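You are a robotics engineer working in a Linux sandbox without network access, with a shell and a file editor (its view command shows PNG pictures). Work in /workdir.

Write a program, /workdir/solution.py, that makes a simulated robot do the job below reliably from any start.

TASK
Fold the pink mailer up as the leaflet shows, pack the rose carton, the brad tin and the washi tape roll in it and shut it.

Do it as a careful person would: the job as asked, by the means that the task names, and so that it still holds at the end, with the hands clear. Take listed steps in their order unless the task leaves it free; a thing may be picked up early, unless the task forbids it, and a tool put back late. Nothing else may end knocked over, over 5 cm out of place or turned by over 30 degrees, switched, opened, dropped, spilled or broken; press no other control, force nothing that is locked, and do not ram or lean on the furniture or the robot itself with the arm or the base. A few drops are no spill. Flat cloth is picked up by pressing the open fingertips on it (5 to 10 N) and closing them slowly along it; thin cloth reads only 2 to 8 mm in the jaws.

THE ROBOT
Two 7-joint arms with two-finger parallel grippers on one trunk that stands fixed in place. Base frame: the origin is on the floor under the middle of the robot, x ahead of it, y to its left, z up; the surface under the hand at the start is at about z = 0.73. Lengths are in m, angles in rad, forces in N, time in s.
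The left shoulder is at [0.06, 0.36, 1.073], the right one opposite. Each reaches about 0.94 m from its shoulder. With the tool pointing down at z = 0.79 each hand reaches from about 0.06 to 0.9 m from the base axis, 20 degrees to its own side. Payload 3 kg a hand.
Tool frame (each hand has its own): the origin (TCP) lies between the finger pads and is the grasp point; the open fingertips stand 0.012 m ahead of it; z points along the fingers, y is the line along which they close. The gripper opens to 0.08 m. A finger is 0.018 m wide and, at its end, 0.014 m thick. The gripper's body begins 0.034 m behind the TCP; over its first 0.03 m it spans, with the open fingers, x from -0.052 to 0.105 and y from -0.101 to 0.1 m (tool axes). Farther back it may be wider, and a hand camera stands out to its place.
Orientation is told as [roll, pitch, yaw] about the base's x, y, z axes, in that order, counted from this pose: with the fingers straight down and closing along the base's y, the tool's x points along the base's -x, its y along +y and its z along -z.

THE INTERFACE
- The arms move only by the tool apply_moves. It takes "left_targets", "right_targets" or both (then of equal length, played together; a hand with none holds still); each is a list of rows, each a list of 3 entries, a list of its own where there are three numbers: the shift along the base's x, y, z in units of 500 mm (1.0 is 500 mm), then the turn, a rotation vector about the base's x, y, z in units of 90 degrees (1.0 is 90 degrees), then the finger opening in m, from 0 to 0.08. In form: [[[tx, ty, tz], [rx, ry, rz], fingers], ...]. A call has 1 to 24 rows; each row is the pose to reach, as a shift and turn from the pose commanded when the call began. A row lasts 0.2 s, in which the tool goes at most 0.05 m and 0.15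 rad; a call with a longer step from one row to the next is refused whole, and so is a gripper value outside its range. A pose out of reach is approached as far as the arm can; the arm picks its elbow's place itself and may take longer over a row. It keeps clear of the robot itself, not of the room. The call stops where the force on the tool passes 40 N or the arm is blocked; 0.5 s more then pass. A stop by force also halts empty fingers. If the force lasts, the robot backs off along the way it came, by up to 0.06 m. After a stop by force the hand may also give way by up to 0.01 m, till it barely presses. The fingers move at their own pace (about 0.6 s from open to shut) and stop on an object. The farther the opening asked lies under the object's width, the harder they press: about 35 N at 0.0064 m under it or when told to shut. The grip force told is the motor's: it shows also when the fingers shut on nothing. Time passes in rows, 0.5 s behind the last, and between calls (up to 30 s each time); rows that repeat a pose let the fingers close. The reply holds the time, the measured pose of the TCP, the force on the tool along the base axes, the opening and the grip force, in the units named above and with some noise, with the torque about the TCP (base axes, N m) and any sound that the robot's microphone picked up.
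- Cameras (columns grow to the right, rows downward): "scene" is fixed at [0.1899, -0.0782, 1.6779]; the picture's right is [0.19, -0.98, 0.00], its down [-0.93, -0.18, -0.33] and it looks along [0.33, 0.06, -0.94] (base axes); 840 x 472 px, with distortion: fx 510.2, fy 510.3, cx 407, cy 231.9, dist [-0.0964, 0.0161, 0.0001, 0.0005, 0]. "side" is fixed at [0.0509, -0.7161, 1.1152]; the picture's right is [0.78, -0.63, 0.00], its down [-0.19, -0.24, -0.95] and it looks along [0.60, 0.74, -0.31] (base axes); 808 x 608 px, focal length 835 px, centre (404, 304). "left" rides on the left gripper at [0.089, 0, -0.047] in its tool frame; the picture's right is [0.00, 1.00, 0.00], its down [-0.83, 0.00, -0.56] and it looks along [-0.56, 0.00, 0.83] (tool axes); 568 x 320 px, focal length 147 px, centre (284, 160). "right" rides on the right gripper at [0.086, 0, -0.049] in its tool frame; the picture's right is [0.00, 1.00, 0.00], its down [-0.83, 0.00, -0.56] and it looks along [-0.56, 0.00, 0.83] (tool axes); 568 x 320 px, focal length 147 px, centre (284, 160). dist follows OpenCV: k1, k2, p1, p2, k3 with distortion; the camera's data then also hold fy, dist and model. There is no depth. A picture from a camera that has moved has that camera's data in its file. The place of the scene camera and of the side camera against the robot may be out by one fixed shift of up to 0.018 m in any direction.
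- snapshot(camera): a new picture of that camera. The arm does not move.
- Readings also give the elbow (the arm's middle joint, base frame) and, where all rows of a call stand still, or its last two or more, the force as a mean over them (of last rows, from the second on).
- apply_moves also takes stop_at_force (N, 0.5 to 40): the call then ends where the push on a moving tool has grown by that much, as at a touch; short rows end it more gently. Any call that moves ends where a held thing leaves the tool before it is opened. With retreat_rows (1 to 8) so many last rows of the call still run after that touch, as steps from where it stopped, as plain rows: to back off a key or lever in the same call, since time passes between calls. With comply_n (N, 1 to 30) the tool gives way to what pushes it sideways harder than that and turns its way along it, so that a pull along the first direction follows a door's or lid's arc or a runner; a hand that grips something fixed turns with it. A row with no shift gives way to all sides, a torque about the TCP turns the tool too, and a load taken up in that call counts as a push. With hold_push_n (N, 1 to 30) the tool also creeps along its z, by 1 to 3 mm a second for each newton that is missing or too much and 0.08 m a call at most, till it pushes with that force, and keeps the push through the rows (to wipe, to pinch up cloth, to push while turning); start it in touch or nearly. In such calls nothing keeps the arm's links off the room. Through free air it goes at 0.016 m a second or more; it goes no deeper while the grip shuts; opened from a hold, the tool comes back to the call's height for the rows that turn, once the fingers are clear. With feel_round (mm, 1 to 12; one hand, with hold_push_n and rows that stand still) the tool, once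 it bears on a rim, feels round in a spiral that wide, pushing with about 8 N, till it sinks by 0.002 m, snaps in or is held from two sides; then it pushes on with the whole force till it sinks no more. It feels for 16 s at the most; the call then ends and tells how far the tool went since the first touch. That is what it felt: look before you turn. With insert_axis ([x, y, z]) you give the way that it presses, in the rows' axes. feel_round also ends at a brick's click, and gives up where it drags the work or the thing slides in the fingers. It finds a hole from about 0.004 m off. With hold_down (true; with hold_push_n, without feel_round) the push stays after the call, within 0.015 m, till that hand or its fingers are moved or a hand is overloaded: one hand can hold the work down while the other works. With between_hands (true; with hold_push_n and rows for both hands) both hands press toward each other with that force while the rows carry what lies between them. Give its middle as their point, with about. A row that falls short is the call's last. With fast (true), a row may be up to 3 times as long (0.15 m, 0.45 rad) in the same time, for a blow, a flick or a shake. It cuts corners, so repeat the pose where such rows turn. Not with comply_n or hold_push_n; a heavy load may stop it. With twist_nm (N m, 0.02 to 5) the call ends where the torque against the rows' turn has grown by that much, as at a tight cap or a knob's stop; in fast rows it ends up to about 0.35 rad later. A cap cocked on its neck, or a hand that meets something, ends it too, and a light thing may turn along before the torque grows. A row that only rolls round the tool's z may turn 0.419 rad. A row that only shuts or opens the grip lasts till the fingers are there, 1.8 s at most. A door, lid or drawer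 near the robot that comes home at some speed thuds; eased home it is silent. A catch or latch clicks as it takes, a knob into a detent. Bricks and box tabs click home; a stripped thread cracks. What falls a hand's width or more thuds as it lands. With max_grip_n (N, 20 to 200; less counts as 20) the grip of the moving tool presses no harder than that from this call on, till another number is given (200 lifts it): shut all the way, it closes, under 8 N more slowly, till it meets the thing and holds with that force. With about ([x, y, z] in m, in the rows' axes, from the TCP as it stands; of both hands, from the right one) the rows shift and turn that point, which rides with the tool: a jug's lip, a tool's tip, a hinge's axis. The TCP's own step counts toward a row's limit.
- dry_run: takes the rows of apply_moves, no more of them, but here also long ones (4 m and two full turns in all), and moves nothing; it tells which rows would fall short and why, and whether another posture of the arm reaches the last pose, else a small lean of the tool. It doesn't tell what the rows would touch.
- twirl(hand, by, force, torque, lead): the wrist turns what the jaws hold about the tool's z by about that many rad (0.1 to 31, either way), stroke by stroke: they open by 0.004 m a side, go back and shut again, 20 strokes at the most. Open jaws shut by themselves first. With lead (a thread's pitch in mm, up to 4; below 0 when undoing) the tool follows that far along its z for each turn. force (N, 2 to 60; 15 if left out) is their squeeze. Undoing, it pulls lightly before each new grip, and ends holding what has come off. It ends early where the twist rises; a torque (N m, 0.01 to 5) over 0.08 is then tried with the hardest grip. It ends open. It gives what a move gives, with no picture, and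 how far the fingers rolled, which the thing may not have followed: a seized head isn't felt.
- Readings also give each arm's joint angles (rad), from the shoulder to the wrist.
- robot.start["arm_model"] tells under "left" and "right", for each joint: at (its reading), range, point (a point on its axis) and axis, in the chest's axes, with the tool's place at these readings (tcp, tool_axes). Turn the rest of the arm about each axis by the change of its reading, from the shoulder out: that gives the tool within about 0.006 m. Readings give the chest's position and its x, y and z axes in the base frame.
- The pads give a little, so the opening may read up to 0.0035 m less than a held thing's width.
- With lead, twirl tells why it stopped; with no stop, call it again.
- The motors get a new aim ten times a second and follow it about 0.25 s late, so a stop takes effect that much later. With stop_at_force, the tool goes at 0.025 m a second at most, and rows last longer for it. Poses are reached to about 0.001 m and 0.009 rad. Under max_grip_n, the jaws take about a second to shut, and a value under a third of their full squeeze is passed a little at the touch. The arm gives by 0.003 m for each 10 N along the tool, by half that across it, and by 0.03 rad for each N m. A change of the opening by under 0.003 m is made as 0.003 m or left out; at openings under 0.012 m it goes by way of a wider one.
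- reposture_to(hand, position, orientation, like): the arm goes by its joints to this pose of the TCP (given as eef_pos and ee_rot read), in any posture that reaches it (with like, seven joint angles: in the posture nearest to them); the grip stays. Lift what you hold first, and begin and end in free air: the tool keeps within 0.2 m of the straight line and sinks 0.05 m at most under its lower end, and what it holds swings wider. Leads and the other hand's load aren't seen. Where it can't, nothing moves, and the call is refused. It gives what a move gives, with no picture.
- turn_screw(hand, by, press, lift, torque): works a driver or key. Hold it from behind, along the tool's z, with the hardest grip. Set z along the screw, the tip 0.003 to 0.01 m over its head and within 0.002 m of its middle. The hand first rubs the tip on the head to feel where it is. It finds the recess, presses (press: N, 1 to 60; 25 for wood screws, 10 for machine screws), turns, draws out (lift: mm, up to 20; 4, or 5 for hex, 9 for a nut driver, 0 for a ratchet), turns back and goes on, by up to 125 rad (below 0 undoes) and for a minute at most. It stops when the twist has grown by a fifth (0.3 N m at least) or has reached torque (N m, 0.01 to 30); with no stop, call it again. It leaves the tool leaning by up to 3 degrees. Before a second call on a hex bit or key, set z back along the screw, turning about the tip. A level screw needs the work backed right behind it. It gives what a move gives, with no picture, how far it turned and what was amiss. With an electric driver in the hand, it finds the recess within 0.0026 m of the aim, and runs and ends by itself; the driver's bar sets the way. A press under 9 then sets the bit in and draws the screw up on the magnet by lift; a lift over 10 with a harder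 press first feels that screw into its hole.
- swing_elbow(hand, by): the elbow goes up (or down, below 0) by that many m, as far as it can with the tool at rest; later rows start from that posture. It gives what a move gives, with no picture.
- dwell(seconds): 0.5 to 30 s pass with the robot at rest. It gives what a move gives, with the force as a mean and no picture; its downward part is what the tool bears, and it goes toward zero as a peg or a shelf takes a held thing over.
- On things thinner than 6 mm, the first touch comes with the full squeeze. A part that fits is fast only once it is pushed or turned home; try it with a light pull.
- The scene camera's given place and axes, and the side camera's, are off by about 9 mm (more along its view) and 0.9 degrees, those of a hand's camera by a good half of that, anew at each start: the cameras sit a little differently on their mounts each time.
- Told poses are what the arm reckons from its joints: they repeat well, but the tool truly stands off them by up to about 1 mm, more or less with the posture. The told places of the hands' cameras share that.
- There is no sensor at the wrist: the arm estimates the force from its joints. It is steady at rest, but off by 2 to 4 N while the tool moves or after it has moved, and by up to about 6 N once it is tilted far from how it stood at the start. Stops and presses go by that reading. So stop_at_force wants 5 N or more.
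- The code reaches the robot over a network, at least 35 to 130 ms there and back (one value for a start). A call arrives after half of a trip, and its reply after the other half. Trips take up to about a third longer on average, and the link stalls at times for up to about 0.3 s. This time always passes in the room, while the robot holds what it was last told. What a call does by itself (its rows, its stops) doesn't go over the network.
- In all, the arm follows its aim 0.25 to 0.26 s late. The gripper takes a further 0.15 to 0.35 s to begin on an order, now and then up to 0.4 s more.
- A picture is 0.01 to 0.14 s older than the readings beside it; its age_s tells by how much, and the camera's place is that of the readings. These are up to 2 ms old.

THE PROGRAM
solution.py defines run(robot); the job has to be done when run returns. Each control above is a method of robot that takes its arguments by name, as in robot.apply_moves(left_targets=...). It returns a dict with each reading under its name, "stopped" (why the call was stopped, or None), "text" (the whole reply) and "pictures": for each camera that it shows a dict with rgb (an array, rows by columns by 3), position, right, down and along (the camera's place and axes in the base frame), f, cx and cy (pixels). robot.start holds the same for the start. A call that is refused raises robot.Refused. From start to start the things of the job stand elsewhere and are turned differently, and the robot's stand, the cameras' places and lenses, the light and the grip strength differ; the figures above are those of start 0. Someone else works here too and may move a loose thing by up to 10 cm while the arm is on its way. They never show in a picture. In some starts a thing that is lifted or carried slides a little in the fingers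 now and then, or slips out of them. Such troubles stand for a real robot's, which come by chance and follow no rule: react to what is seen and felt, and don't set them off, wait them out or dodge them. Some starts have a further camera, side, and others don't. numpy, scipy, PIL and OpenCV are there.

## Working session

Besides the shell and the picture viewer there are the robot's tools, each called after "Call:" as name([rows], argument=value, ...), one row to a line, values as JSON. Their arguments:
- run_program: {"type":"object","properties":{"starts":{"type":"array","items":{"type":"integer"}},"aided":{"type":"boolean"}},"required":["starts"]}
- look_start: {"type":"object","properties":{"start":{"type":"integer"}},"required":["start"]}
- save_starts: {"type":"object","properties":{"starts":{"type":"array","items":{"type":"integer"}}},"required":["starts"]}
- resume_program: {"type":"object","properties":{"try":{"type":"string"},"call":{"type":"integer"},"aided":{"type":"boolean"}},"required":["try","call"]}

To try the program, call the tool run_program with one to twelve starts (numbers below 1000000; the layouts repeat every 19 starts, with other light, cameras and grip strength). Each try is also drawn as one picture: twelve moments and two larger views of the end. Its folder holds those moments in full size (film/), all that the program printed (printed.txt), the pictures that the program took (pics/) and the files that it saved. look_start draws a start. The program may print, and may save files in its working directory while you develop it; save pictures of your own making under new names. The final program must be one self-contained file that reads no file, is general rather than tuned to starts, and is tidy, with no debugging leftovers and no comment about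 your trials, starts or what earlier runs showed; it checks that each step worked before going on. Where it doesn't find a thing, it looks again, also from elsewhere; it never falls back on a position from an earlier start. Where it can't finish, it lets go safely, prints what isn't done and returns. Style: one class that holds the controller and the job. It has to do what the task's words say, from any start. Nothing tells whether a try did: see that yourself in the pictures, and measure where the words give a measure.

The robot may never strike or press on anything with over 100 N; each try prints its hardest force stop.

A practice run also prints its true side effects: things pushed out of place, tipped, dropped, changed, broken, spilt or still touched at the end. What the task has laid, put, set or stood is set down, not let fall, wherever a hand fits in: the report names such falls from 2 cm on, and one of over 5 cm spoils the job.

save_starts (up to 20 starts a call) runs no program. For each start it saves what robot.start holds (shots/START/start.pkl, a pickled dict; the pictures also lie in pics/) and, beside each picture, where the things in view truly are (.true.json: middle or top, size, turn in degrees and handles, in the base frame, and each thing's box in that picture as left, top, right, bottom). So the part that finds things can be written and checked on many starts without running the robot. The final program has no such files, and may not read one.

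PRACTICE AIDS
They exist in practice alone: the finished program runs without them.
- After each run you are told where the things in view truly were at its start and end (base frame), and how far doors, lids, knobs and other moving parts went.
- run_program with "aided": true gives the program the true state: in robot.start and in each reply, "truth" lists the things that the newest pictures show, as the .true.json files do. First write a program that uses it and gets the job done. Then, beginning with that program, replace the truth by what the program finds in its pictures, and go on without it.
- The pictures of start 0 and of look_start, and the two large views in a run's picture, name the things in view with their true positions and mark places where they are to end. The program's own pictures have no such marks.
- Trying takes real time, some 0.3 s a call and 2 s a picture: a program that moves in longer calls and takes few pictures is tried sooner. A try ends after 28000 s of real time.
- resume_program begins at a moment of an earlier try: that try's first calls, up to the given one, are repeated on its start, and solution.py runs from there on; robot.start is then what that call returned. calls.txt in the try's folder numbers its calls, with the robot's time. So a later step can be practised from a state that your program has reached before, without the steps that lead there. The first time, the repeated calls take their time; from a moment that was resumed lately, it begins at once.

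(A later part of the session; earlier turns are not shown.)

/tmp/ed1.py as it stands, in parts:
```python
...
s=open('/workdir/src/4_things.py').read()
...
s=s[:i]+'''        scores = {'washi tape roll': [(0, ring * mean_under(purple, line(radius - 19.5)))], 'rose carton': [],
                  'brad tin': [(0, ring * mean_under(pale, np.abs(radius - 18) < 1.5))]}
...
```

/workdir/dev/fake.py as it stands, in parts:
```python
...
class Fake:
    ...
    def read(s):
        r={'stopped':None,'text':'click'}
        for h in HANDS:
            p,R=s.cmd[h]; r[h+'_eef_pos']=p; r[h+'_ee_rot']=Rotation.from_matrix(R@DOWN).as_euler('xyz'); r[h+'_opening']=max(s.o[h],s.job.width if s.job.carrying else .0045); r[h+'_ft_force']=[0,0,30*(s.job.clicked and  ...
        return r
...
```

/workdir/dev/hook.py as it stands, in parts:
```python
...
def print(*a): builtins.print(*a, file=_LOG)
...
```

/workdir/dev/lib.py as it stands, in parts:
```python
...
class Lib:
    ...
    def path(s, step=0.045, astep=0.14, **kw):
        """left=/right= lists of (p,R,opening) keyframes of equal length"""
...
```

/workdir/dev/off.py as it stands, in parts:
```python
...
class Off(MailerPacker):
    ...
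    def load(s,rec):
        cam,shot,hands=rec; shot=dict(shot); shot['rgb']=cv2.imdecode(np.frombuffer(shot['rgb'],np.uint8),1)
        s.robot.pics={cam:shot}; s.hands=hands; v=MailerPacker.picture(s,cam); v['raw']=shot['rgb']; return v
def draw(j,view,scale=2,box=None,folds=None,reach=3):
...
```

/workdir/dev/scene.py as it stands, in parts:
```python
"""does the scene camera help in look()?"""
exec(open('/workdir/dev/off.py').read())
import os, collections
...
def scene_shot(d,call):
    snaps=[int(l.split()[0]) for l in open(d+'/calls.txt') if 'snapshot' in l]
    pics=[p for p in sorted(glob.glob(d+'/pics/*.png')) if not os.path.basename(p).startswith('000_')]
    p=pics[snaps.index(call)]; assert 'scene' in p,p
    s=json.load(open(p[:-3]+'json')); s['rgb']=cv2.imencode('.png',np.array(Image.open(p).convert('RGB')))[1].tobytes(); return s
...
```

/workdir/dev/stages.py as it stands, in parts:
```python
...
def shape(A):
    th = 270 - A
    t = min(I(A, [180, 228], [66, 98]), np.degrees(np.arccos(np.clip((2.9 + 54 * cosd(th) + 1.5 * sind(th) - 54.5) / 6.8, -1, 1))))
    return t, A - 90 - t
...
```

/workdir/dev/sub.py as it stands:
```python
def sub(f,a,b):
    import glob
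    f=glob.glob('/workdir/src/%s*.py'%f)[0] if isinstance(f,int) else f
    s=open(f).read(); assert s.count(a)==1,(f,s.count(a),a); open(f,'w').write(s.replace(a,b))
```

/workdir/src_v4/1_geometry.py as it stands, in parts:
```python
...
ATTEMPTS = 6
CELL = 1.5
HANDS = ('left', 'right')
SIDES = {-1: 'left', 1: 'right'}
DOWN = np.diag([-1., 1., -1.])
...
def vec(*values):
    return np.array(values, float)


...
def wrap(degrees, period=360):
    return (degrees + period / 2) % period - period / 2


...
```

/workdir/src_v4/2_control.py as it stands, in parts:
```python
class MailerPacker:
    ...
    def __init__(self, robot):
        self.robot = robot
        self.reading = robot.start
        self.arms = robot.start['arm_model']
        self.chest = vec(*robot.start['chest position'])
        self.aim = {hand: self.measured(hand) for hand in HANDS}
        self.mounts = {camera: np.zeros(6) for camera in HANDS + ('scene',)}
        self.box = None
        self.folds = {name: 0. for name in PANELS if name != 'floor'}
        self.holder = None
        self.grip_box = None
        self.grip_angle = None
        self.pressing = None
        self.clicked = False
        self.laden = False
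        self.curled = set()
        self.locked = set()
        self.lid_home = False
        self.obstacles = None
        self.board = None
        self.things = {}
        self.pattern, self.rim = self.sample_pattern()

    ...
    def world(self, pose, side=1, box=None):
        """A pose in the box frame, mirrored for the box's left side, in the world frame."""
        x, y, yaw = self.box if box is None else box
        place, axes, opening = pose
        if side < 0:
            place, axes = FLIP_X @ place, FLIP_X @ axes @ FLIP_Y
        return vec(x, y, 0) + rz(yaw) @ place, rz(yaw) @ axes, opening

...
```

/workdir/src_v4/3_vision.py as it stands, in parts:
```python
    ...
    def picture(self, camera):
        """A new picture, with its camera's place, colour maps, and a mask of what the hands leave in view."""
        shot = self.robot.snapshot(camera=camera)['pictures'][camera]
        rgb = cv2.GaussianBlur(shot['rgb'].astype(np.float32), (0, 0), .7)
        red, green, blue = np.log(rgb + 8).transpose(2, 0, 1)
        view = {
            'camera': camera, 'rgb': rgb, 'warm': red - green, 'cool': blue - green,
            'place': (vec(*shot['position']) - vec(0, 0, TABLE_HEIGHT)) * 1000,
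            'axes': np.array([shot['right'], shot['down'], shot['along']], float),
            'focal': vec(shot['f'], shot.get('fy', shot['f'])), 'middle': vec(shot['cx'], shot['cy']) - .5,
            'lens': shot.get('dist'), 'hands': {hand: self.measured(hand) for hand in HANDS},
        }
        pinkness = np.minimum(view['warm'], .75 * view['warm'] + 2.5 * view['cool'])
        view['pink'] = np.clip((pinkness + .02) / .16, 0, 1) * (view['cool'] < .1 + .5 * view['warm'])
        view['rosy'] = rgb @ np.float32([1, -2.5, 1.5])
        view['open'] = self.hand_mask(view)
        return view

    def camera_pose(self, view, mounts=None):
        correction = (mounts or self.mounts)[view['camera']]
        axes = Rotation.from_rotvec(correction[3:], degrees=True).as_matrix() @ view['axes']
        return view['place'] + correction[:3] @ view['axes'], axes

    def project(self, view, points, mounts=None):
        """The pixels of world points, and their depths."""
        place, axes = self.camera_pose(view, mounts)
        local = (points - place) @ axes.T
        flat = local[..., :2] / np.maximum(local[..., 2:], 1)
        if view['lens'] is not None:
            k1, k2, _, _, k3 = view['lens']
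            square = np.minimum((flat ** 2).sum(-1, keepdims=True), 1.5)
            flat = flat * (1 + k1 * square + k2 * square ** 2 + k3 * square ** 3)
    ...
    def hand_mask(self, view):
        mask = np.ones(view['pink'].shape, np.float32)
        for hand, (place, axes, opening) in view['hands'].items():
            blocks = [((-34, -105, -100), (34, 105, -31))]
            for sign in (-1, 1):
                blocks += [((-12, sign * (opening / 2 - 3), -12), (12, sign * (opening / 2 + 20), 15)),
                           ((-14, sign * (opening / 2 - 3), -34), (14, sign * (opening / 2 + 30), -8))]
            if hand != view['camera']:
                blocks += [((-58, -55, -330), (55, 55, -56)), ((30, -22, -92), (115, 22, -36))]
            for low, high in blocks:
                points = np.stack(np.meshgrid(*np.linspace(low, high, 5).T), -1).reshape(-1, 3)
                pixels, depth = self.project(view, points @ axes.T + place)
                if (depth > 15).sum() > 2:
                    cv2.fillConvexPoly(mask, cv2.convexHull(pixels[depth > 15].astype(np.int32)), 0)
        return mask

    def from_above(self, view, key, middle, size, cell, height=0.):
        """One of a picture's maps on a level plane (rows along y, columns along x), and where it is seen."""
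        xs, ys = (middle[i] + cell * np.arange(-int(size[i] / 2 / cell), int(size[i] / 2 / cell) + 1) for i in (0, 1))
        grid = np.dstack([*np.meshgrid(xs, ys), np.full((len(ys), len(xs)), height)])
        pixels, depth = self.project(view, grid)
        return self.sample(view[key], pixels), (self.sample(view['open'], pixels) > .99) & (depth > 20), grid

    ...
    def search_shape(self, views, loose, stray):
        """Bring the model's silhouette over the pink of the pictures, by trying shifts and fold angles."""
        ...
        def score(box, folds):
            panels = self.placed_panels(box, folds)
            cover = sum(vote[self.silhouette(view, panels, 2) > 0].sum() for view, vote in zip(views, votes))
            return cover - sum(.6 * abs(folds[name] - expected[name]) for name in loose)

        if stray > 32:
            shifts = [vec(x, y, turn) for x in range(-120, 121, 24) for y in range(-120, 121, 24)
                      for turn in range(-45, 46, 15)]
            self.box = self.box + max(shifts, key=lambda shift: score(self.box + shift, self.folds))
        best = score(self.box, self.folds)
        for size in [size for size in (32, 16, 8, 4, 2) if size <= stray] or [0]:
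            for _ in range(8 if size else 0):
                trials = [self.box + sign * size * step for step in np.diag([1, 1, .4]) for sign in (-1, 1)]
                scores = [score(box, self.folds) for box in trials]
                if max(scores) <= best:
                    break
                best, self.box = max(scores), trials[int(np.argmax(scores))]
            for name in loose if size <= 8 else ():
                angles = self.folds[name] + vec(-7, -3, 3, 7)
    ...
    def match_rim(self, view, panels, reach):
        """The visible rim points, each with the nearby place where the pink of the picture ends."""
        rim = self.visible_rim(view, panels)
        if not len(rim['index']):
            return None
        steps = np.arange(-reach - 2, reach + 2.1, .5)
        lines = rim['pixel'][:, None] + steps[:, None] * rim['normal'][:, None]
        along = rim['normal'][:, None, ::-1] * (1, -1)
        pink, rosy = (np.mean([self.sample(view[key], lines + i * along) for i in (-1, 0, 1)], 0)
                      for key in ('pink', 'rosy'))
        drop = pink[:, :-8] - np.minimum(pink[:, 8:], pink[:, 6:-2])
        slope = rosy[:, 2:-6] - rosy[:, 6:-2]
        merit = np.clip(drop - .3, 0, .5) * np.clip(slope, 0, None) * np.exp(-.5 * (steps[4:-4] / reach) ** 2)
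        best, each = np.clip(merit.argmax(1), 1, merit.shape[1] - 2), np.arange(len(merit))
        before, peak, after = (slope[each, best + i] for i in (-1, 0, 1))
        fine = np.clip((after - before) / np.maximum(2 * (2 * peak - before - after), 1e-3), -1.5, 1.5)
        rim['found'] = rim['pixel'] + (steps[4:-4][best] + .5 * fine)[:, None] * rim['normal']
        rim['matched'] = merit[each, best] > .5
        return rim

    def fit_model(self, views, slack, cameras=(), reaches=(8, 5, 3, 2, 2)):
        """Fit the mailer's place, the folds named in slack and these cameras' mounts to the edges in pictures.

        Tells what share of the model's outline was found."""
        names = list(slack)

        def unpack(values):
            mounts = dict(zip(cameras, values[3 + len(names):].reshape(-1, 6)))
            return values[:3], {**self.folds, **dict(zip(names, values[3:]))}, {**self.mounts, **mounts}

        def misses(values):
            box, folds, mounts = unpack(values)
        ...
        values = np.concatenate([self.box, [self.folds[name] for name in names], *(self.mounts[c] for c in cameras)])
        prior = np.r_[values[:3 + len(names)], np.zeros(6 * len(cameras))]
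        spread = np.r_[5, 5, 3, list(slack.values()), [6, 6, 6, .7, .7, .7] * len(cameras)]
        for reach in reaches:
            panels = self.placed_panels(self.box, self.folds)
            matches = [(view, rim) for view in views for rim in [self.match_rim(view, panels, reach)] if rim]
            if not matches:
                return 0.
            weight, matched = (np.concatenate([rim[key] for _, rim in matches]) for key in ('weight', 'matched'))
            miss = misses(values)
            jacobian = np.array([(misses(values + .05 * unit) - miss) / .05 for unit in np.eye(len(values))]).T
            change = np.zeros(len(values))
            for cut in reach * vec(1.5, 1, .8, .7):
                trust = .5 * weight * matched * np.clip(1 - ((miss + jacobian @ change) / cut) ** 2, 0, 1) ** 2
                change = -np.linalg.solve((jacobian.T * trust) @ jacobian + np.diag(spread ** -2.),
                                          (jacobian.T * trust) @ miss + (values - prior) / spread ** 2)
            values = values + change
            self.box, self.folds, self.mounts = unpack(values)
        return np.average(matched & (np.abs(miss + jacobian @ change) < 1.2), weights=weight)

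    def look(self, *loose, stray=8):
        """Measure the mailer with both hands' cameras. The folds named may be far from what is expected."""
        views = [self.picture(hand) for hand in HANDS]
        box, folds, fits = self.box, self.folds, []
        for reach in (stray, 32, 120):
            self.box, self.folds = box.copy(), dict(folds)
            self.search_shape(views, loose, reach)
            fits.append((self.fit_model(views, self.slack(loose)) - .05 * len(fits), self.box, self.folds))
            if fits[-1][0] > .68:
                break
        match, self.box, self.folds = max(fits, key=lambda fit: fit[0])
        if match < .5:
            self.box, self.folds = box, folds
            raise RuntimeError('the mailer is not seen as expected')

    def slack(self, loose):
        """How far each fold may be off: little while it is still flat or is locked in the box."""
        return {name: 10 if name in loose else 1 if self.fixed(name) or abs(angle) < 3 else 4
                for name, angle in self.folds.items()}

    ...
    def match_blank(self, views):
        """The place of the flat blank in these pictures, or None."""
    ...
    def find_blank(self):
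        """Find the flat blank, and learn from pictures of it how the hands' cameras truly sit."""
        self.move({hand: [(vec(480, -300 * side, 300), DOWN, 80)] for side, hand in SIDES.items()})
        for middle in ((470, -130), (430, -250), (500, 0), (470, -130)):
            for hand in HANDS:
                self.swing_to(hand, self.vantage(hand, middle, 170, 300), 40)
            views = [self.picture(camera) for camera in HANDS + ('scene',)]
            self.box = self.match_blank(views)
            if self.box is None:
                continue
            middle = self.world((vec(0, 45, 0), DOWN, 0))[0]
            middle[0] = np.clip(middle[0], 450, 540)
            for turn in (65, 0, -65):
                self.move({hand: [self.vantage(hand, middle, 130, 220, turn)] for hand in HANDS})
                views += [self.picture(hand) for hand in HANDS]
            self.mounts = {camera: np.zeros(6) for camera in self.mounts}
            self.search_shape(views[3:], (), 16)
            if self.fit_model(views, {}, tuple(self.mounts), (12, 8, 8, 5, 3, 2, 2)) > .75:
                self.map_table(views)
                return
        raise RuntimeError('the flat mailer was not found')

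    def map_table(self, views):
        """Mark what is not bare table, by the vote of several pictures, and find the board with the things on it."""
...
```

```bash
cd /workdir; for s in 21 27 37; do echo "## $s"; sed -n 7,16p runs/066_start$s/log.txt | cut -c1-200; done; for s in 20 23; do echo "## $s"; grep -n -B3 -A6 "raise_back:963" runs/066_start$s/log.txt | cut -c1-200; done; sed -n 70,86p runs/066_start37/calls.txt | cut -c1-250
```

```text
## 21
== #56 t=74 raise the front wall
  #63 t=82 raise_front 0.2s q=0.81  [ 455.  -60. -180.]  moved [0.6 0.4 0.3] err [-0.3  0.8 -0.3] | fro -0 | 
   #85 STOP stopped in row 3 (right hand): the force on the tool passed its limit at 40 N (the readings are from after the stop); the commanded pose is now the me [raise_front:907]
raise the front wall: stopped in row 3 (right hand): the force on the tool passed its limit at 40 N (the readings are from after the stop); the commanded pose is now the measured one
   peek trouble #88 [ 0.4 -0.8  0.3] 0  [-2. -0.  2.] [ 0. -1.  0.] l z15.2 o29.9 g0 r z17.4 o80.0 g0
  #98 t=120 recover 0.2s q=0.96  [ 455.  -62. -180.]  moved [ 0.4 -0.8  0.3] err [-0.  -0.4 -0.1] | fro 1 bac -0 lid 0 | 
  #105 t=128 raise_front 0.2s q=0.82  [ 455.  -62. -180.]  moved [0.  0.4 0.1] err [-0.1  1.  -0.1] | fro 1 | 
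  #139 t=180 raise_front 0.2s q=0.94  [ 455.  -62. -180.]  moved [ 0.1 -0.   0.1] err [-0.  -0.5  0.2] | fro 76 | 
== #139 t=180 raise the back wall
  #146 t=187 raise_back 0.1s q=0.90  [ 455.  -62. -180.]  moved [ 0.   0.5 -0.2] err [-0.8 -1.5  0.2] |  | 
## 27
  #58 t=84 turn_blank 0.2s q=0.97  [ 485. -130. -180.]  moved [0. 0. 0.] err [-0.7  0.6 -0.4] |  | 
== #58 t=84 raise the front wall
  #65 t=91 raise_front 0.2s q=0.85  [ 485. -130. -180.]  moved [ 0.7 -0.6  0.4] err [-0.6  1.1 -0.4] | fro 0 | 
   #84 STOP stopped in row 16 (right hand): the force on the tool passed its limit at 40 N (the readings are from after the stop); the commanded pose is now the m [raise_front:907]
raise the front wall: stopped in row 16 (right hand): the force on the tool passed its limit at 40 N (the readings are from after the stop); the commanded pose is now the measured one
   peek trouble #87 [ 0.6 -0.6  0.4] 0 fro 10.3 [0. 0. 1.] [-2. -0.  2.] l z44.0 o30.4 g0 r z16.8 o80.0 g0
  #97 t=129 recover 0.2s q=0.98  [ 485. -130. -180.]  moved [ 0.6 -0.6  0.4] err [-0.8 -0.1 -0.2] | fro 10 bac 0 lid 0 | 
  #104 t=136 raise_front 0.2s q=0.85  [ 485. -130. -180.]  moved [0.8 0.1 0.2] err [-0.6  0.6 -0.2] | fro 10 | 
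  #146 t=194 raise_front 0.2s q=0.91  [ 486. -132. -179.]  moved [1.6 2.9 1.2] err [-1.1 -0.4 -0.6] | fro 77 | 
== #146 t=194 raise the back wall
## 37
== #56 t=73 raise the front wall
  #63 t=80 raise_front 0.2s q=0.86  [ 486. -151. -179.]  moved [ 1.1  0.4 -0.2] err [-1.1  0.2  0.3] | fro 0 | 
   #81 STOP stopped in row 1 (right hand): the force on the tool passed its limit at 40 N (the readings are from after the stop); the commanded pose is now the me [raise_front:905 meet_edge:772 creep:
raise the front wall: stopped in row 1 (right hand): the force on the tool passed its limit at 40 N (the readings are from after the stop); the commanded pose is now the measured one
   peek trouble #84 [ 1.1 -2.2  0.7] 0  [-1.  1.  1.] [-1. -1.  2.] l z13.4 o29.8 g0 r z17.3 o80.0 g0
  #94 t=114 recover 0.2s q=0.98  [ 487. -155. -178.]  moved [ 2.1 -4.2  0.7] err [-0.8 -0.2 -0.1] | fro -0 bac 0 lid 0 | 
  #101 t=121 raise_front 0.2s q=0.88  [ 487. -155. -178.]  moved [0.8 0.2 0.1] err [-0.8  0.5 -0.1] | fro -0 | 
  #135 t=174 raise_front 0.1s q=0.96  [ 487. -155. -178.]  moved [0.8 0.5 0.1] err [-0.7 -0.7  0.2] | fro 76 | 
== #135 t=174 raise the back wall
  #142 t=181 raise_back 0.1s q=0.91  [ 487. -155. -178.]  moved [ 0.7  0.7 -0.2] err [-1.  -1.2  0.2] |  | 
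## 20
10-== #99 t=135 raise the back wall
11-  #106 t=142 raise_back 0.1s q=0.93  [ 520. -116. -180.]  moved [0.6 0.6 0.2] err [-1.6 -1.1 -0.3] |  | 
12-  #134 t=176 raise_back 0.2s q=0.89  [ 521. -117. -180.]  moved [ 2.6 -2.9  0.3] err [-1.1 -1.8 -0.4] |  | 
13:   #145 STOP stopped in row 6 (left hand): the force on the tool passed its limit at 40 N (the readings are from after the stop); the commanded pose is now the mea [raise_back:963]
14-raise the back wall: stopped in row 6 (left hand): the force on the tool passed its limit at 40 N (the readings are from after the stop); the commanded pose is now the measured one
15-   peek trouble #148 [-12.9  37.8   9.4] 2 fro 75.0 bac 47.5 lid 18.2 Lwin -7.5 RFear -9.8 [-1.  2.  5.] [-2. -3.  2.] l z18.8 o80.0 g0 r z114.0 o2.9 g29
16-  #158 t=221 recover 0.3s q=0.91  [ 514.  -64. -171.]  moved [-5.9 54.8  9.4] err [-1.1 -0.4 -0.4] | fro 75 bac 28 lid 31 LFear -10 RFear -10 | 
17-  #165 t=228 raise_back 0.1s q=0.87  [ 514.  -64. -171.]  moved [1.1 0.4 0.4] err [-1.5 -0.7 -0.2] |  | 
18-  #191 t=277 raise_back 0.2s q=0.94  [ 511.  -70. -169.]  moved [-1.5 -5.3  2.2] err [-1.6  0.3  0. ] | bac 80 lid -40 | 
19-== #191 t=277 fold the right ears in
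## 23
25-   peek trouble #241 [-3.   0.5  0.2] 0 fro 76.0 lid 64.2 LFear -10.4 Lwin 9.4 RFear -10.4 [-6.  5. 19.] [ 10. -11.  20.] l z17.1 o79.7 g0 r z89.3 o0.0 g20
26-  #251 t=359 recover 0.3s q=0.95  [ 427. -127. -157.]  moved [-34.   22.5   8.2] err [ 0.6 -0.7 -0.6] | fro 76 bac 4 lid 35 LFear -10 Lwin 1 | 
27-  #258 t=367 raise_back 0.1s q=0.83  [ 427. -127. -157.]  moved [-0.6  0.7  0.6] err [ 0.6 -0.6 -0.7] |  | 
28:   #275 STOP stopped in row 11 (left hand): the force on the tool passed its limit at 40 N (the readings are from after the stop); the commanded pose is now the me [raise_back:963]
29-raise the back wall: stopped in row 11 (left hand): the force on the tool passed its limit at 40 N (the readings are from after the stop); the commanded pose is now the measured one
30-   peek trouble #278 [-31.6  30.6  15.7] 5 fro 75.1 bac 38.9 lid 17.4 Lwin -13.4 RFear -10.3 [-2.  0.  3.] [ 5. -3. -0.] l z18.3 o79.6 g0 r z102.7 o2.9 g26
31-   #280 heard: thud
32-  #288 t=423 recover 1.6s q=0.00 FAILED [ 249. -166.   -8.] tilt 148 moved [-178.6  -38.4  149.7] err [ 178.6   38.4 -149.7] |  | 
33-raise the back wall: the mailer is not seen as expected
34-Not done: could not raise the back wall
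70 91.1 s apply_moves
71 92.7 s apply_moves
72 93.4 s apply_moves
73 94.2 s apply_moves
74 94.9 s apply_moves
75 95.7 s apply_moves
76 96.4 s apply_moves
77 97.2 s apply_moves
78 98.0 s apply_moves
79 98.7 s apply_moves
80 99.5 s apply_moves
81 100.5 s apply_moves
82 100.5 s snapshot
83 100.6 s snapshot
84 100.7 s snapshot
85 103.2 s apply_moves
86 105.8 s apply_moves
```

```bash
cd /workdir; cat > /tmp/e1.py <<'EOF'
import sys; sys.path.insert(0,'/workdir/dev')
from sub import sub
# ---- vision
sub(1,"CELL = 1.5\n","CELL = 1.5\nTABLE_TINT = (.005, 0, -.05)\n")
sub(2,"        self.box = None\n","        self.gains = {}\n        self.box = None\n")
sub(3,'''        rgb = cv2.GaussianBlur(shot['rgb'].astype(np.float32), (0, 0), .7)
        red, green, blue = np.log(rgb + 8).transpose(2, 0, 1)
        view = {
            'camera': camera, 'rgb': rgb, 'warm': red - green, 'cool': blue - green,
''','''        view = {
            'camera': camera, 'rgb': cv2.GaussianBlur(shot['rgb'].astype(np.float32), (0, 0), .7),
''')
sub(3,'''        pinkness = np.minimum(view['warm'], .75 * view['warm'] + 2.5 * view['cool'])
        view['pink'] = np.clip((pinkness + .02) / .16, 0, 1) * (view['cool'] < .1 + .5 * view['warm'])
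        view['rosy'] = rgb @ np.float32([1, -2.5, 1.5])
        view['open'] = self.hand_mask(view)
        return view
''','''        view['open'] = self.hand_mask(view)
        rgb = self.balanced(view)
        red, green, blue = np.log(rgb + 8).transpose(2, 0, 1)
        warm, cool = red - green, blue - green
        pink = np.clip((np.minimum(warm, .75 * warm + 2.5 * cool) + .02) / .16, 0, 1) * (cool < .1 + .5 * warm)
        return {**view, 'rgb': rgb, 'warm': warm, 'cool': cool, 'pink': pink, 'rosy': rgb @ np.float32([1, -2.5, 1.5])}

    def balanced(self, view):
        """A picture without its camera's colour cast, which is learnt from the table in that camera's first one."""
        camera, rgb = view['camera'], view['rgb']
        if camera not in self.gains:
            table, seen, _ = self.from_above(view, 'rgb', (615, -100), (370, 800), 10)
            colour = np.log(table[seen] + 8)
            self.gains[camera] = np.exp(TABLE_TINT - np.median(colour - colour[:, 1:2], 0)).astype(np.float32)
        return np.where(rgb.min(2, keepdims=True) > 240, rgb, (rgb + 8) * self.gains[camera] - 8)
''')
sub(3,"mask = np.ones(view['pink'].shape, np.float32)","mask = np.ones(view['rgb'].shape[:2], np.float32)")
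sub(3,"rim['found'] = rim['pixel'] + (steps[4:-4][best] + .5 * fine)[:, None] * rim['normal']","rim['found'] = rim['pixel'] + (steps[4:-4][best] + .5 * fine - GLOW)[:, None] * rim['normal']")
sub(1,"CELL = 1.5\n","CELL = 1.5\nGLOW = .3\n")
sub(3,'''        best = score(self.box, self.folds)
''','''        if 'back' in loose and 'lid' in loose:
            shapes = [{**self.folds, 'back': back, 'lid': lid} for back in range(0, 91, 9) for lid in range(-54, 91, 9)]
            self.folds = max([self.folds] + shapes, key=lambda folds: score(self.box, folds))
        best = score(self.box, self.folds)
''')
sub(3,'''            weight, matched = (np.concatenate([rim[key] for _, rim in matches]) for key in ('weight', 'matched'))
''','''            weight, matched = (np.concatenate([rim[key] for _, rim in matches]) for key in ('weight', 'matched'))
            near = np.concatenate([np.full(len(rim['index']), view['camera'] in HANDS) for view, rim in matches])
''')
sub(3,'''                trust = .5 * weight * matched * np.clip(1 - ((miss + jacobian @ change) / cut) ** 2, 0, 1) ** 2
''','''                trust = np.where(near, .5, 1) * weight * matched
                trust *= np.clip(1 - ((miss + jacobian @ change) / cut) ** 2, 0, 1) ** 2
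''')
sub(3,"        return np.average(matched & (np.abs(miss + jacobian @ change) < 1.2), weights=weight)","        return (weight * near) @ (matched & (np.abs(miss + jacobian @ change) < 1.2)) / max(weight @ near, 1)")
sub(3,"Tells what share of the model's outline was found.","Tells what share of the model's outline the hands' cameras found.")
sub(3,'''        """Measure the mailer with both hands' cameras. The folds named may be far from what is expected."""
        views = [self.picture(hand) for hand in HANDS]
''','''        """Measure the mailer with all cameras. The folds named may be far from what is expected."""
        views = [self.picture(camera) for camera in CAMERAS]
''')
sub(3,"            self.search_shape(views, loose, reach)\n","            self.search_shape(views[:2], loose, reach)\n")
sub(3,"[self.picture(camera) for camera in HANDS + ('scene',)]","[self.picture(camera) for camera in CAMERAS]")
sub(3,'''            self.mounts = {camera: np.zeros(6) for camera in self.mounts}
''','''            self.mounts = {camera: np.zeros(6) for camera in CAMERAS}
''')
sub(3,"tuple(self.mounts), (12","CAMERAS, (12")
sub(2,"for camera in HANDS + ('scene',)}","for camera in CAMERAS}")
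sub(1,"SIDES = {","CAMERAS = ('left', 'right', 'scene')\nSIDES = {")
EOF
python3 /tmp/e1.py
cat > dev/rp.py <<'EOF'
"""python3 dev/rp.py RUNGLOB [all] -> redo find_blank's fit and every look() of these runs with the present code"""
exec(open('/workdir/dev/scene.py').read().split('E=collections')[0])
from multiprocessing import Pool
def short(n): return ''.join(w[0].upper() for w in n.split()[:-1]) + n.split()[-1][:3]
class R(Off):
    def picture(s,c): return s.views[c]
    def fit_model(s,*a,**k): s.q=super().fit_model(*a,**k); return s.q
def one(D):
    out=[]; E=[]; g=glob.glob(D+'/find_*.pkl')
    if not g: return out,E
    d=pickle.load(open(g[0],'rb')); j=R(); V=[j.load(r) for r in d['shots']]; j.box=j.match_blank(V[:3]); t=d['truth']
    if j.box is None: return [D[14:]+' NO BLANK'],E
    line='%s gains %s match %s'%(D[14:],[np.log(v)[[0,2]].round(2).tolist() for v in j.gains.values()],j.box)
    if len(V)<9 or d['box'] is None: return [line],E
    if len(V)>9: j.box=j.match_blank(V[-9:-6]); V=V[-9:]
    j.search_shape(V[3:],(),16); q=j.fit_model(V,{},CAMERAS,(12,8,8,5,3,2,2)); j.map_table(V)
    e=j.box-t['box'] if t and t['box'] is not None else np.zeros(3); e[2]=wrap(e[2]); out.append(line+' q %.2f %s board %s'%(q,e,j.board))
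    for f in sorted(glob.glob(D+'/look_*.pkl')):
        d=pickle.load(open(f,'rb')); t=d['truth']; j.views={r[0]:j.load(r) for r in d['shots']}
        if 'scene' not in j.views:
            try: j.views['scene']=j.load(('scene',scene_shot(D,d['call']),d['shots'][0][2]))
            except Exception: continue
        j.box,j.folds=d['before'][0].copy(),dict(d['before'][1]); j.locked=d.get('locked') or {s for s,n in SIDES.items() if abs(j.folds[n+' inner']-90)<4 and abs(j.folds[n+' outer']-90)<4}
        try: j.look(*d['loose'],**d['kw']); ok=''
        except RuntimeError: ok='FAILED'
        if t and t['box'] is not None:
            e=j.box-t['box']; bad={n:j.folds[n]-v for n,v in t['folds'].items() if abs(j.folds[n]-v)>7 and n in d['loose']}
            if np.abs(e).max()<8: E.append(np.r_[e,j.q])
            if 'all' in sys.argv or ok or np.abs(e).max()>2.5 or bad: out.append('   %s %-13s q %.2f %s %s %s'%(f[-8:-4],d['caller'],j.q,ok,e,' '.join('%s %.0f%+.0f'%(short(n),t['folds'][n],x) for n,x in bad.items())))
        elif 'all' in sys.argv or ok: out.append('   %s %-13s q %.2f %s %s %s'%(f[-8:-4],d['caller'],j.q,ok,j.box,' '.join('%s %.0f'%(short(n),j.folds[n]) for n in d['loose'])))
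    return out,E
if __name__=='__main__':
    with Pool(os.cpu_count()) as p: res=p.map(one,sorted(glob.glob('/workdir/runs/'+sys.argv[1])))
    for o,_ in res: print('\n'.join(o))
    E=np.array([e for _,x in res for e in x])
    if len(E): print('n',len(E),'rms',np.sqrt((E**2).mean(0)).round(2).tolist(),'mean',E.mean(0).round(2).tolist())
EOF
nproc; time python3 dev/rp.py '066*'
```

```text
2
066_start19 gains [[-0.019999999552965164, 0.019999999552965164], [0.0, -0.0], [-0.019999999552965164, 0.019999999552965164]] match [ 462. -194. -125.] q 0.97 [-0.8  0.5  0.3] board [571.7 144.7]
066_start20 gains [[0.009999999776482582, 0.009999999776482582], [-0.009999999776482582, 0.029999999329447746], [-0.019999999552965164, 0.0]] match [ 558. -202.  -60.] q 0.97 [-0.6  1.1 -0.3] board [674.5 201.7]
   0249 fold_ears     q 0.90  [-0.6  0.1 -0.2] LFear 87-9
   0388 recover       q 0.92  [-0.5  0.1  0.6] Rtop 73-11 Rinn 106-44
   0518 recover       q 0.91  [0.1 1.  0.2] LFear 87-7 Ltop 0+20 Linn -0-15
   0578 recover       q 0.91  [-0.5  0.8  0.4] Ltop 0+21 Linn -0-22
   0638 recover       q 0.88  [-0.7  1.2  0.2] Ltop 0+23 Linn -0-22
   0696 recover       q 0.93  [-0.3  0.8  0.2] Ltop 0-15 Linn -0+17
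   0755 recover       q 0.91  [-0.5  0.7 -0.4] Ltop 0+23 Linn -0-22
066_start21 gains [[-0.029999999329447746, -0.03999999910593033], [-0.029999999329447746, -0.029999999329447746], [0.009999999776482582, -0.009999999776482582]] match [390. -10. -95.] q 0.96 [-0.3  0.1 -0.1] board [478.9 262.4]
066_start23 gains [[0.0, 0.0], [-0.0, 0.009999999776482582], [0.0, -0.009999999776482582]] match [ 558. -218. -225.] q 0.97 [0.4 0.3 0.1] board [687.2 126.3]
   0288 recover       q 0.00 FAILED [ 178.6   38.4 -149.7] 
066_start26 gains [[-0.0, 0.0], [-0.009999999776482582, 0.019999999552965164], [-0.05000000074505806, 0.019999999552965164]] match [ 550. -210.  -75.] q 0.97 [0.8 0.1 0.4] board [633.2 190.4]
   0160 raise_back    q 0.64  [ 0.8 -0.3  0.4] bac 26+40 lid 32-69
   0165 hold_front    q 0.48 FAILED [ 1.1 -1.4  0.6] 
066_start27 gains [[-0.009999999776482582, -0.0], [-0.009999999776482582, 0.009999999776482582], [0.029999999329447746, -0.019999999552965164]] match [ 430. -226.  -40.] q 0.96 [-1.4  0.  -0. ] board [484.2 119.2]
   0214 hold_front    q 0.35 FAILED [-0.  -2.3 -0.2] 
   0231 hold_front    q 0.35 FAILED [-0.4 -2.8 -0.1] 
   0248 hold_front    q 0.38 FAILED [-0.3 -2.7 -0.2] 
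   0265 hold_front    q 0.36 FAILED [-0.6 -2.4 -0.3] 
   0282 hold_front    q 0.38 FAILED [-0.4 -2.4 -0.2] 
   0299 hold_front    q 0.38 FAILED [-0.4 -2.5 -0.3] 
066_start30 gains [[0.03999999910593033, -0.03999999910593033], [0.019999999552965164, -0.029999999329447746], [0.0, -0.029999999329447746]] match [ 486. -186. -205.] q 0.96 [-0.5 -0.2  0.4] board [481.  135.3]
   0305 recover       q 0.85  [0.3 0.1 0.1] RBear 82+11 Rtop 55-10 Rinn 29+11
   0334 recover       q 0.84  [ 0.1  0.1 -0.5] RBear 81+12 Rtop 55-9 Rinn 26+10
   0362 recover       q 0.85  [-0.3  0.2 -0.3] RBear 78+14
   0391 recover       q 0.83  [-0.3  0.5 -0.3] RBear 78+12
   0419 recover       q 0.86  [-0.6  0.2  0.3] RBear 77+11 Rtop 56-11 Rinn 22+11
066_start31 gains [[0.23000000417232513, -0.1599999964237213], [0.029999999329447746, -0.03999999910593033], [-0.009999999776482582, -0.019999999552965164]] match [ 414. -170. -115.] q 0.97 [0.9 0.8 0.2] board [494.9 191.2]
066_start35 gains [[0.009999999776482582, -0.009999999776482582], [-0.019999999552965164, 0.019999999552965164], [-0.019999999552965164, 0.029999999329447746]] match [366. -10. -90.] q 0.96 [ 0.1  0.2 -0. ] board [500.4 294.5]
   0350 recover       q 0.92  [ 0.2  0.2 -0. ] RFear 84+11 RBear 83+10
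   0406 recover       q 0.92  [-0.5  0.6  0.2] RFear 88+7 RBear 83+11
   0462 recover       q 0.92  [0.4 0.4 0.2] RFear 88+8 RBear 83+8
   0546 roll_side_in  q 0.12 FAILED [ -5.7 -44.8   6.8] 
   0558 recover       q 0.11 FAILED [ -5.7 -44.8   6.8] 
   0570 recover       q 0.10 FAILED [ -5.7 -44.8   6.8] 
066_start37 gains [[0.009999999776482582, -0.009999999776482582], [0.029999999329447746, -0.019999999552965164], [-0.03999999910593033, 0.0]] match [ 526. -178.  -75.] q 0.97 [-0.6 -0.2  0.1] board [555.6 144. ]
   0395 recover       q 0.89  [0.1 0.1 0. ] LFear 76+9 LBear 73+9 RFear 89-11 Rtop 70-7 Rinn 107-45
   0525 recover       q 0.91  [ 0.3 -0.4  0.3] LFear 88-10 LBear 76-11 Ltop -0-12 Linn -0+16
   0766 recover       q 0.77  [ 1.   0.3 -0.2] LFear 88-11 Ltop -0+41 Linn -0+60
n 271 rms [0.65, 0.72, 0.31, 0.83] mean [-0.02, 0.17, 0.03, 0.83]
real	1m17.586s
user	2m8.143s
sys	0m1.486s
```

```bash
cd /workdir; sed -n 17,30p runs/066_start27/log.txt | cut -c1-220; echo; sed -n 11,21p runs/066_start26/log.txt | cut -c1-220; echo; tail -22 runs/066_start35/log.txt | cut -c1-220
cat > dev/dr.py <<'EOF'
"""python3 dev/dr.py RUN CALL... [truth] -> v/a.png with the model drawn on the three views"""
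exec(open('/workdir/dev/rp.py').read().split('def one')[0])
D=glob.glob('/workdir/runs/'+sys.argv[1])[0]; d=pickle.load(open(glob.glob(D+'/find_*.pkl')[0],'rb')); j=R(); V=[j.load(r) for r in d['shots']][-9:]; j.box=d['box']; j.fit_model(V,{},CAMERAS,(8,5,3,2,2)); rows=[]
for c in [a for a in sys.argv[2:] if a.isdigit()]:
    d=pickle.load(open(D+'/look_%04d.pkl'%int(c),'rb')); t=d['truth']; j.views={r[0]:j.load(r) for r in d['shots']}
    if 'scene' not in j.views: j.views['scene']=j.load(('scene',scene_shot(D,d['call']),d['shots'][0][2]))
    j.box,j.folds=d['before'][0].copy(),dict(d['before'][1]); j.locked=d.get('locked') or set()
    if 'truth' in sys.argv: j.box=t['box']; j.folds.update(t['folds']); j.fit_model(list(j.views.values()),j.slack(d['loose']))
    else:
        try: j.look(*d['loose'],**d['kw'])
        except RuntimeError: print('failed')
    print(c,'q %.2f'%j.q,j.box,{short(k):round(v) for k,v in j.folds.items() if abs(v)>2}); row=[]
    for v in j.views.values():
        k=2 if v['camera']!='scene' else 3; im=draw(j,v,k); H,W=im.shape[:2]; c=np.clip(j.project(v,j.world((vec(0,40,40),DOWN,0))[0])[0]*k,(320,280),(W-320,H-280)).astype(int); row.append(im[c[1]-280:c[1]+280,c[0]-320:c[0]+320])
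    rows.append(np.hstack(row))
cv2.imwrite('/workdir/v/a.png',np.vstack(rows))
EOF
python3 dev/dr.py '066_start26' 160; cp v/a.png v/b.png; python3 dev/dr.py '066_start27' 214; python3 -c "
import cv2,numpy as np; cv2.imwrite('/workdir/v/a.png',np.vstack([cv2.imread('/workdir/v/b.png'),cv2.imread('/workdir/v/a.png')]))"
```

```text
  #153 t=201 raise_back 0.1s q=0.86  [ 486. -132. -179.]  moved [1.1 0.4 0.6] err [-1.  -1.  -0.7] |  | 
  #183 t=237 raise_back 0.2s q=0.89  [ 486. -132. -180.]  moved [ 1.1 -2.  -0.3] err [-1.2 -2.4  0.4] |  | 
   #194 STOP stopped in row 12 (right hand): the held thing left the tool; the commanded pose is now the measured one [raise_back:963]
  #209 t=293 raise_back 1.2s q=0.57  [ 438. -132. -165.]  moved [-46.8   2.4  14.6] err [-0.  -2.3 -0.2] | bac 25 lid 58 | fro 73-5 bac 25+46 lid 58-94 LBear 1-15 Lwin 11-11 RBear 0-14
== #209 t=293 fold the right ears in
  #214 t=298 hold_front 1.1s q=0.37 FAILED [ 438. -132. -165.]  moved [0.  2.3 0.2] err [-0.  -2.3 -0.2] | fro 73 | fro 73-5 lid 58-94 LBear 1-15 Lwin 11-11
fold the right ears in: the mailer is not seen as expected
   peek trouble #217 [0.  2.3 0.2] 0 fro 73.3 lid 57.5 LFear -7.9 Lwin 11.1 [ 2.  1. -2.] [-0.  1.  0.] l z119.3 o39.9 g0 r z200.2 o80.0 g0
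  #226 t=311 recover 1.5s q=0.59  [ 438. -132. -165.]  moved [0.  2.3 0.2] err [-0.4 -2.8 -0.1] | fro 73 bac 25 lid 58 LFear -8 LBear 1 RFear -12 RBear 0 | fro 73-6 bac 25+45 lid 58-66 LBear 1-29 Lwin 11-11 RBear 0-19
  #231 t=317 hold_front 1.1s q=0.39 FAILED [ 438. -132. -165.]  moved [0.4 2.8 0.1] err [-0.4 -2.8 -0.1] | fro 73 | fro 73-6 lid 58-66 LBear 1-29 Lwin 11-11
fold the right ears in: the mailer is not seen as expected
   peek trouble #234 [0.4 2.8 0.1] 0 fro 73.3 lid 57.5 LFear -7.9 Lwin 11.1 [2. 0. 0.] [-0. -0. -0.] l z118.5 o39.9 g0 r z200.0 o80.0 g0
  #243 t=330 recover 1.5s q=0.60  [ 438. -132. -165.]  moved [0.4 2.8 0.1] err [-0.3 -2.7 -0.2] | fro 73 bac 25 lid 58 LFear -8 LBear 1 RFear -12 RBear 0 | fro 73-6 bac 25+41 lid 58-61 LBear 1-27 Lwin 11-11 RBear 0-19
  #248 t=336 hold_front 1.1s q=0.40 FAILED [ 438. -132. -165.]  moved [0.3 2.7 0.2] err [-0.3 -2.7 -0.2] | fro 73 | fro 73-6 lid 58-61 LBear 1-27 Lwin 11-11

  #106 t=148 raise_back 0.1s q=0.88  [ 485. -130. -180.]  moved [-0.3 -0.3 -0.3] err [-0.7 -0.4  0.2] |  | 
  #135 t=184 raise_back 0.2s q=0.90  [ 485. -131. -180.]  moved [ 0.8 -3.6 -0.2] err [ 0.3 -1.1  0.2] |  | 
  #160 t=241 raise_back 1.2s q=0.66  [ 473.  -97. -174.]  moved [-12.3  35.1   5.8] err [ 1.1 -1.4  0.6] | bac 26 lid 32 | fro 76-5 bac 26+36 lid 32-63 LBear 1-14 RBear 0-15
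== #160 t=241 fold the right ears in
  #165 t=247 hold_front 1.1s q=0.48 FAILED [ 473.  -97. -174.]  moved [-1.1  1.4 -0.6] err [ 1.1 -1.4  0.6] | fro 76 | fro 76-5 bac 26+36 lid 32-63 LBear 1-14
fold the right ears in: the mailer is not seen as expected
   peek trouble #168 [-1.1  1.4 -0.6] 0 fro 76.2 bac 25.5 lid 32.4 LFear -10.2 Lwin -3.3 [ 0.  1. -3.] [-1.  0.  0.] l z120.9 o39.6 g0 r z200.1 o79.6 g0
  #177 t=260 recover 0.3s q=0.80  [ 473.  -97. -174.]  moved [-1.1  1.4 -0.6] err [ 0.8 -0.2  0.4] | fro 76 bac 26 lid 32 LFear -10 LBear 1 RFear -10 RBear 0 | fro 76-4 bac 26+7 lid 32-13 LFear -10+5 LBear 1-7 RBear 0-13
  #182 t=265 hold_front 0.1s q=0.73  [ 473.  -97. -174.]  moved [-0.8  0.2 -0.4] err [1.4 0.7 0.4] | fro 76 | 
  #190 t=275 carry 0.1s q=0.90  [495. -61. -90.]  moved [ 0. -1.  0.] err [-0.1  0.7  0. ] |  | 
   #193 STOP stopped in row 8 (right hand): the force on the tool passed its limit at 42 N (the readings are from after the stop); the commanded pose is now the me [fold_ears:999]

   #515 seat:1088 l z64.1 o45.6 g0 [ 0  1 16] r z24.0 o10.4 g2 [-4  1 16]
   #516 seat:1088 l z64.1 o45.6 g0 [ 0  1 16] r z23.9 o10.4 g2 [-5  0 19]
   #517 seat:1088 l z64.1 o45.6 g0 [ 0  1 16] r z23.9 o10.4 g3 [-3  0 21]
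   #518 seat:1089 l z64.1 o45.6 g0 [ 0  1 16] r z23.9 o10.4 g3 [ 0  2 11]
   peek spread_walls:1057 #523 [ 1.7 -0.2 -0.8] 0 fro 91.6 bac 86.9 LFear 70.7 LBear 81.4 Lout 4.3 RFear 89.5 RBear 89.5 Rout 89.8 Rtop 70.9 Rinn 107.9 [ 2. -1.  3.] [-0.  2. 11.] l z48.4 o56.0 g0 r z23.9 o10.4 g2
   peek spread_walls:1058 #527 [-1.3  1.8  1.2] 0 fro 81.9 bac 81.8 LFear 70.8 LBear 81.4 Lout 12.6 RFear 89.5 RBear 89.5 Rout 89.9 Rtop 72.2 Rinn 108.0 [1. 0. 1.] [-2.  4. 11.] l z48.1 o75.0 g0 r z23.8 o9.6 g1
   #528 seat:1088 l z48.2 o75.0 g0 [1 0 1] r z23.7 o9.8 g2 [-4  4 13]
   #529 seat:1088 l z48.3 o75.0 g0 [1 0 1] r z23.5 o10.0 g2 [-4  4 16]
   #530 seat:1088 l z48.2 o75.0 g0 [1 0 1] r z23.2 o10.0 g2 [-5  3 16]
   #531 seat:1088 l z48.3 o75.0 g0 [1 0 1] r z23.0 o10.0 g2 [-6  3 18]
   #532 heard: click
   #532 seat:1088 l z48.5 o75.0 g0 [0 0 2] r z22.9 o10.0 g3 [-4  3 20]
   #533 seat:1089 l z48.5 o74.8 g0 [0 0 1] r z22.7 o10.0 g2 [ 0  4 10]
  #546 t=690 roll_side_in 1.2s q=0.14 FAILED [501. -15. -97.] tilt 42 moved [ 5.7 44.8 -6.8] err [ -5.7 -44.8   6.8] |  | Rtop 83+7 Rinn 96-6
roll the right wall in: the mailer is not seen as expected
   peek trouble #549 [ 5.7 44.8 -6.8] 42 fro 88.0 LFear 70.8 LBear 81.4 Lout 13.4 RFear 89.4 RBear 89.4 Rout 89.5 Rtop 82.8 Rinn 96.3 [ 1. -1. -1.] [1. 1. 1.] l z200.0 o80.0 g0 r z199.8 o80.0 g0
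  #558 t=700 recover 1.5s q=0.16 FAILED [501. -15. -97.] tilt 42 moved [ 5.7 44.8 -6.8] err [ -5.7 -44.8   6.8] | LFear 71 LBear 81 Lout 13 | Rtop 83+7 Rinn 96-6
roll the right wall in: the mailer is not seen as expected
   peek trouble #561 [ 5.7 44.8 -6.8] 42 fro 88.0 LFear 70.8 LBear 81.4 Lout 13.4 RFear 89.4 RBear 89.4 Rout 89.5 Rtop 82.8 Rinn 96.3 [1. 1. 0.] [0. 1. 1.] l z199.8 o80.0 g0 r z199.9 o80.0 g0
  #570 t=711 recover 1.4s q=0.14 FAILED [501. -15. -97.] tilt 42 moved [ 5.7 44.8 -6.8] err [ -5.7 -44.8   6.8] | LFear 71 LBear 81 Lout 13 | Rtop 83+7 Rinn 96-6
roll the right wall in: the mailer is not seen as expected
Not done: could not roll the right wall in
160 q 0.64 [ 473.8  -97.3 -173.6] {'fro': 72, 'bac': 66, 'lid': -37, 'LFear': -7, 'LBear': -12, 'RFear': -6, 'RBear': -15}
failed
214 q 0.34 [ 438.  -134.3 -165.2] {'fro': 69, 'bac': 71, 'lid': -37, 'LFear': -8, 'LBear': -13, 'RFear': -9, 'RBear': -14}
```

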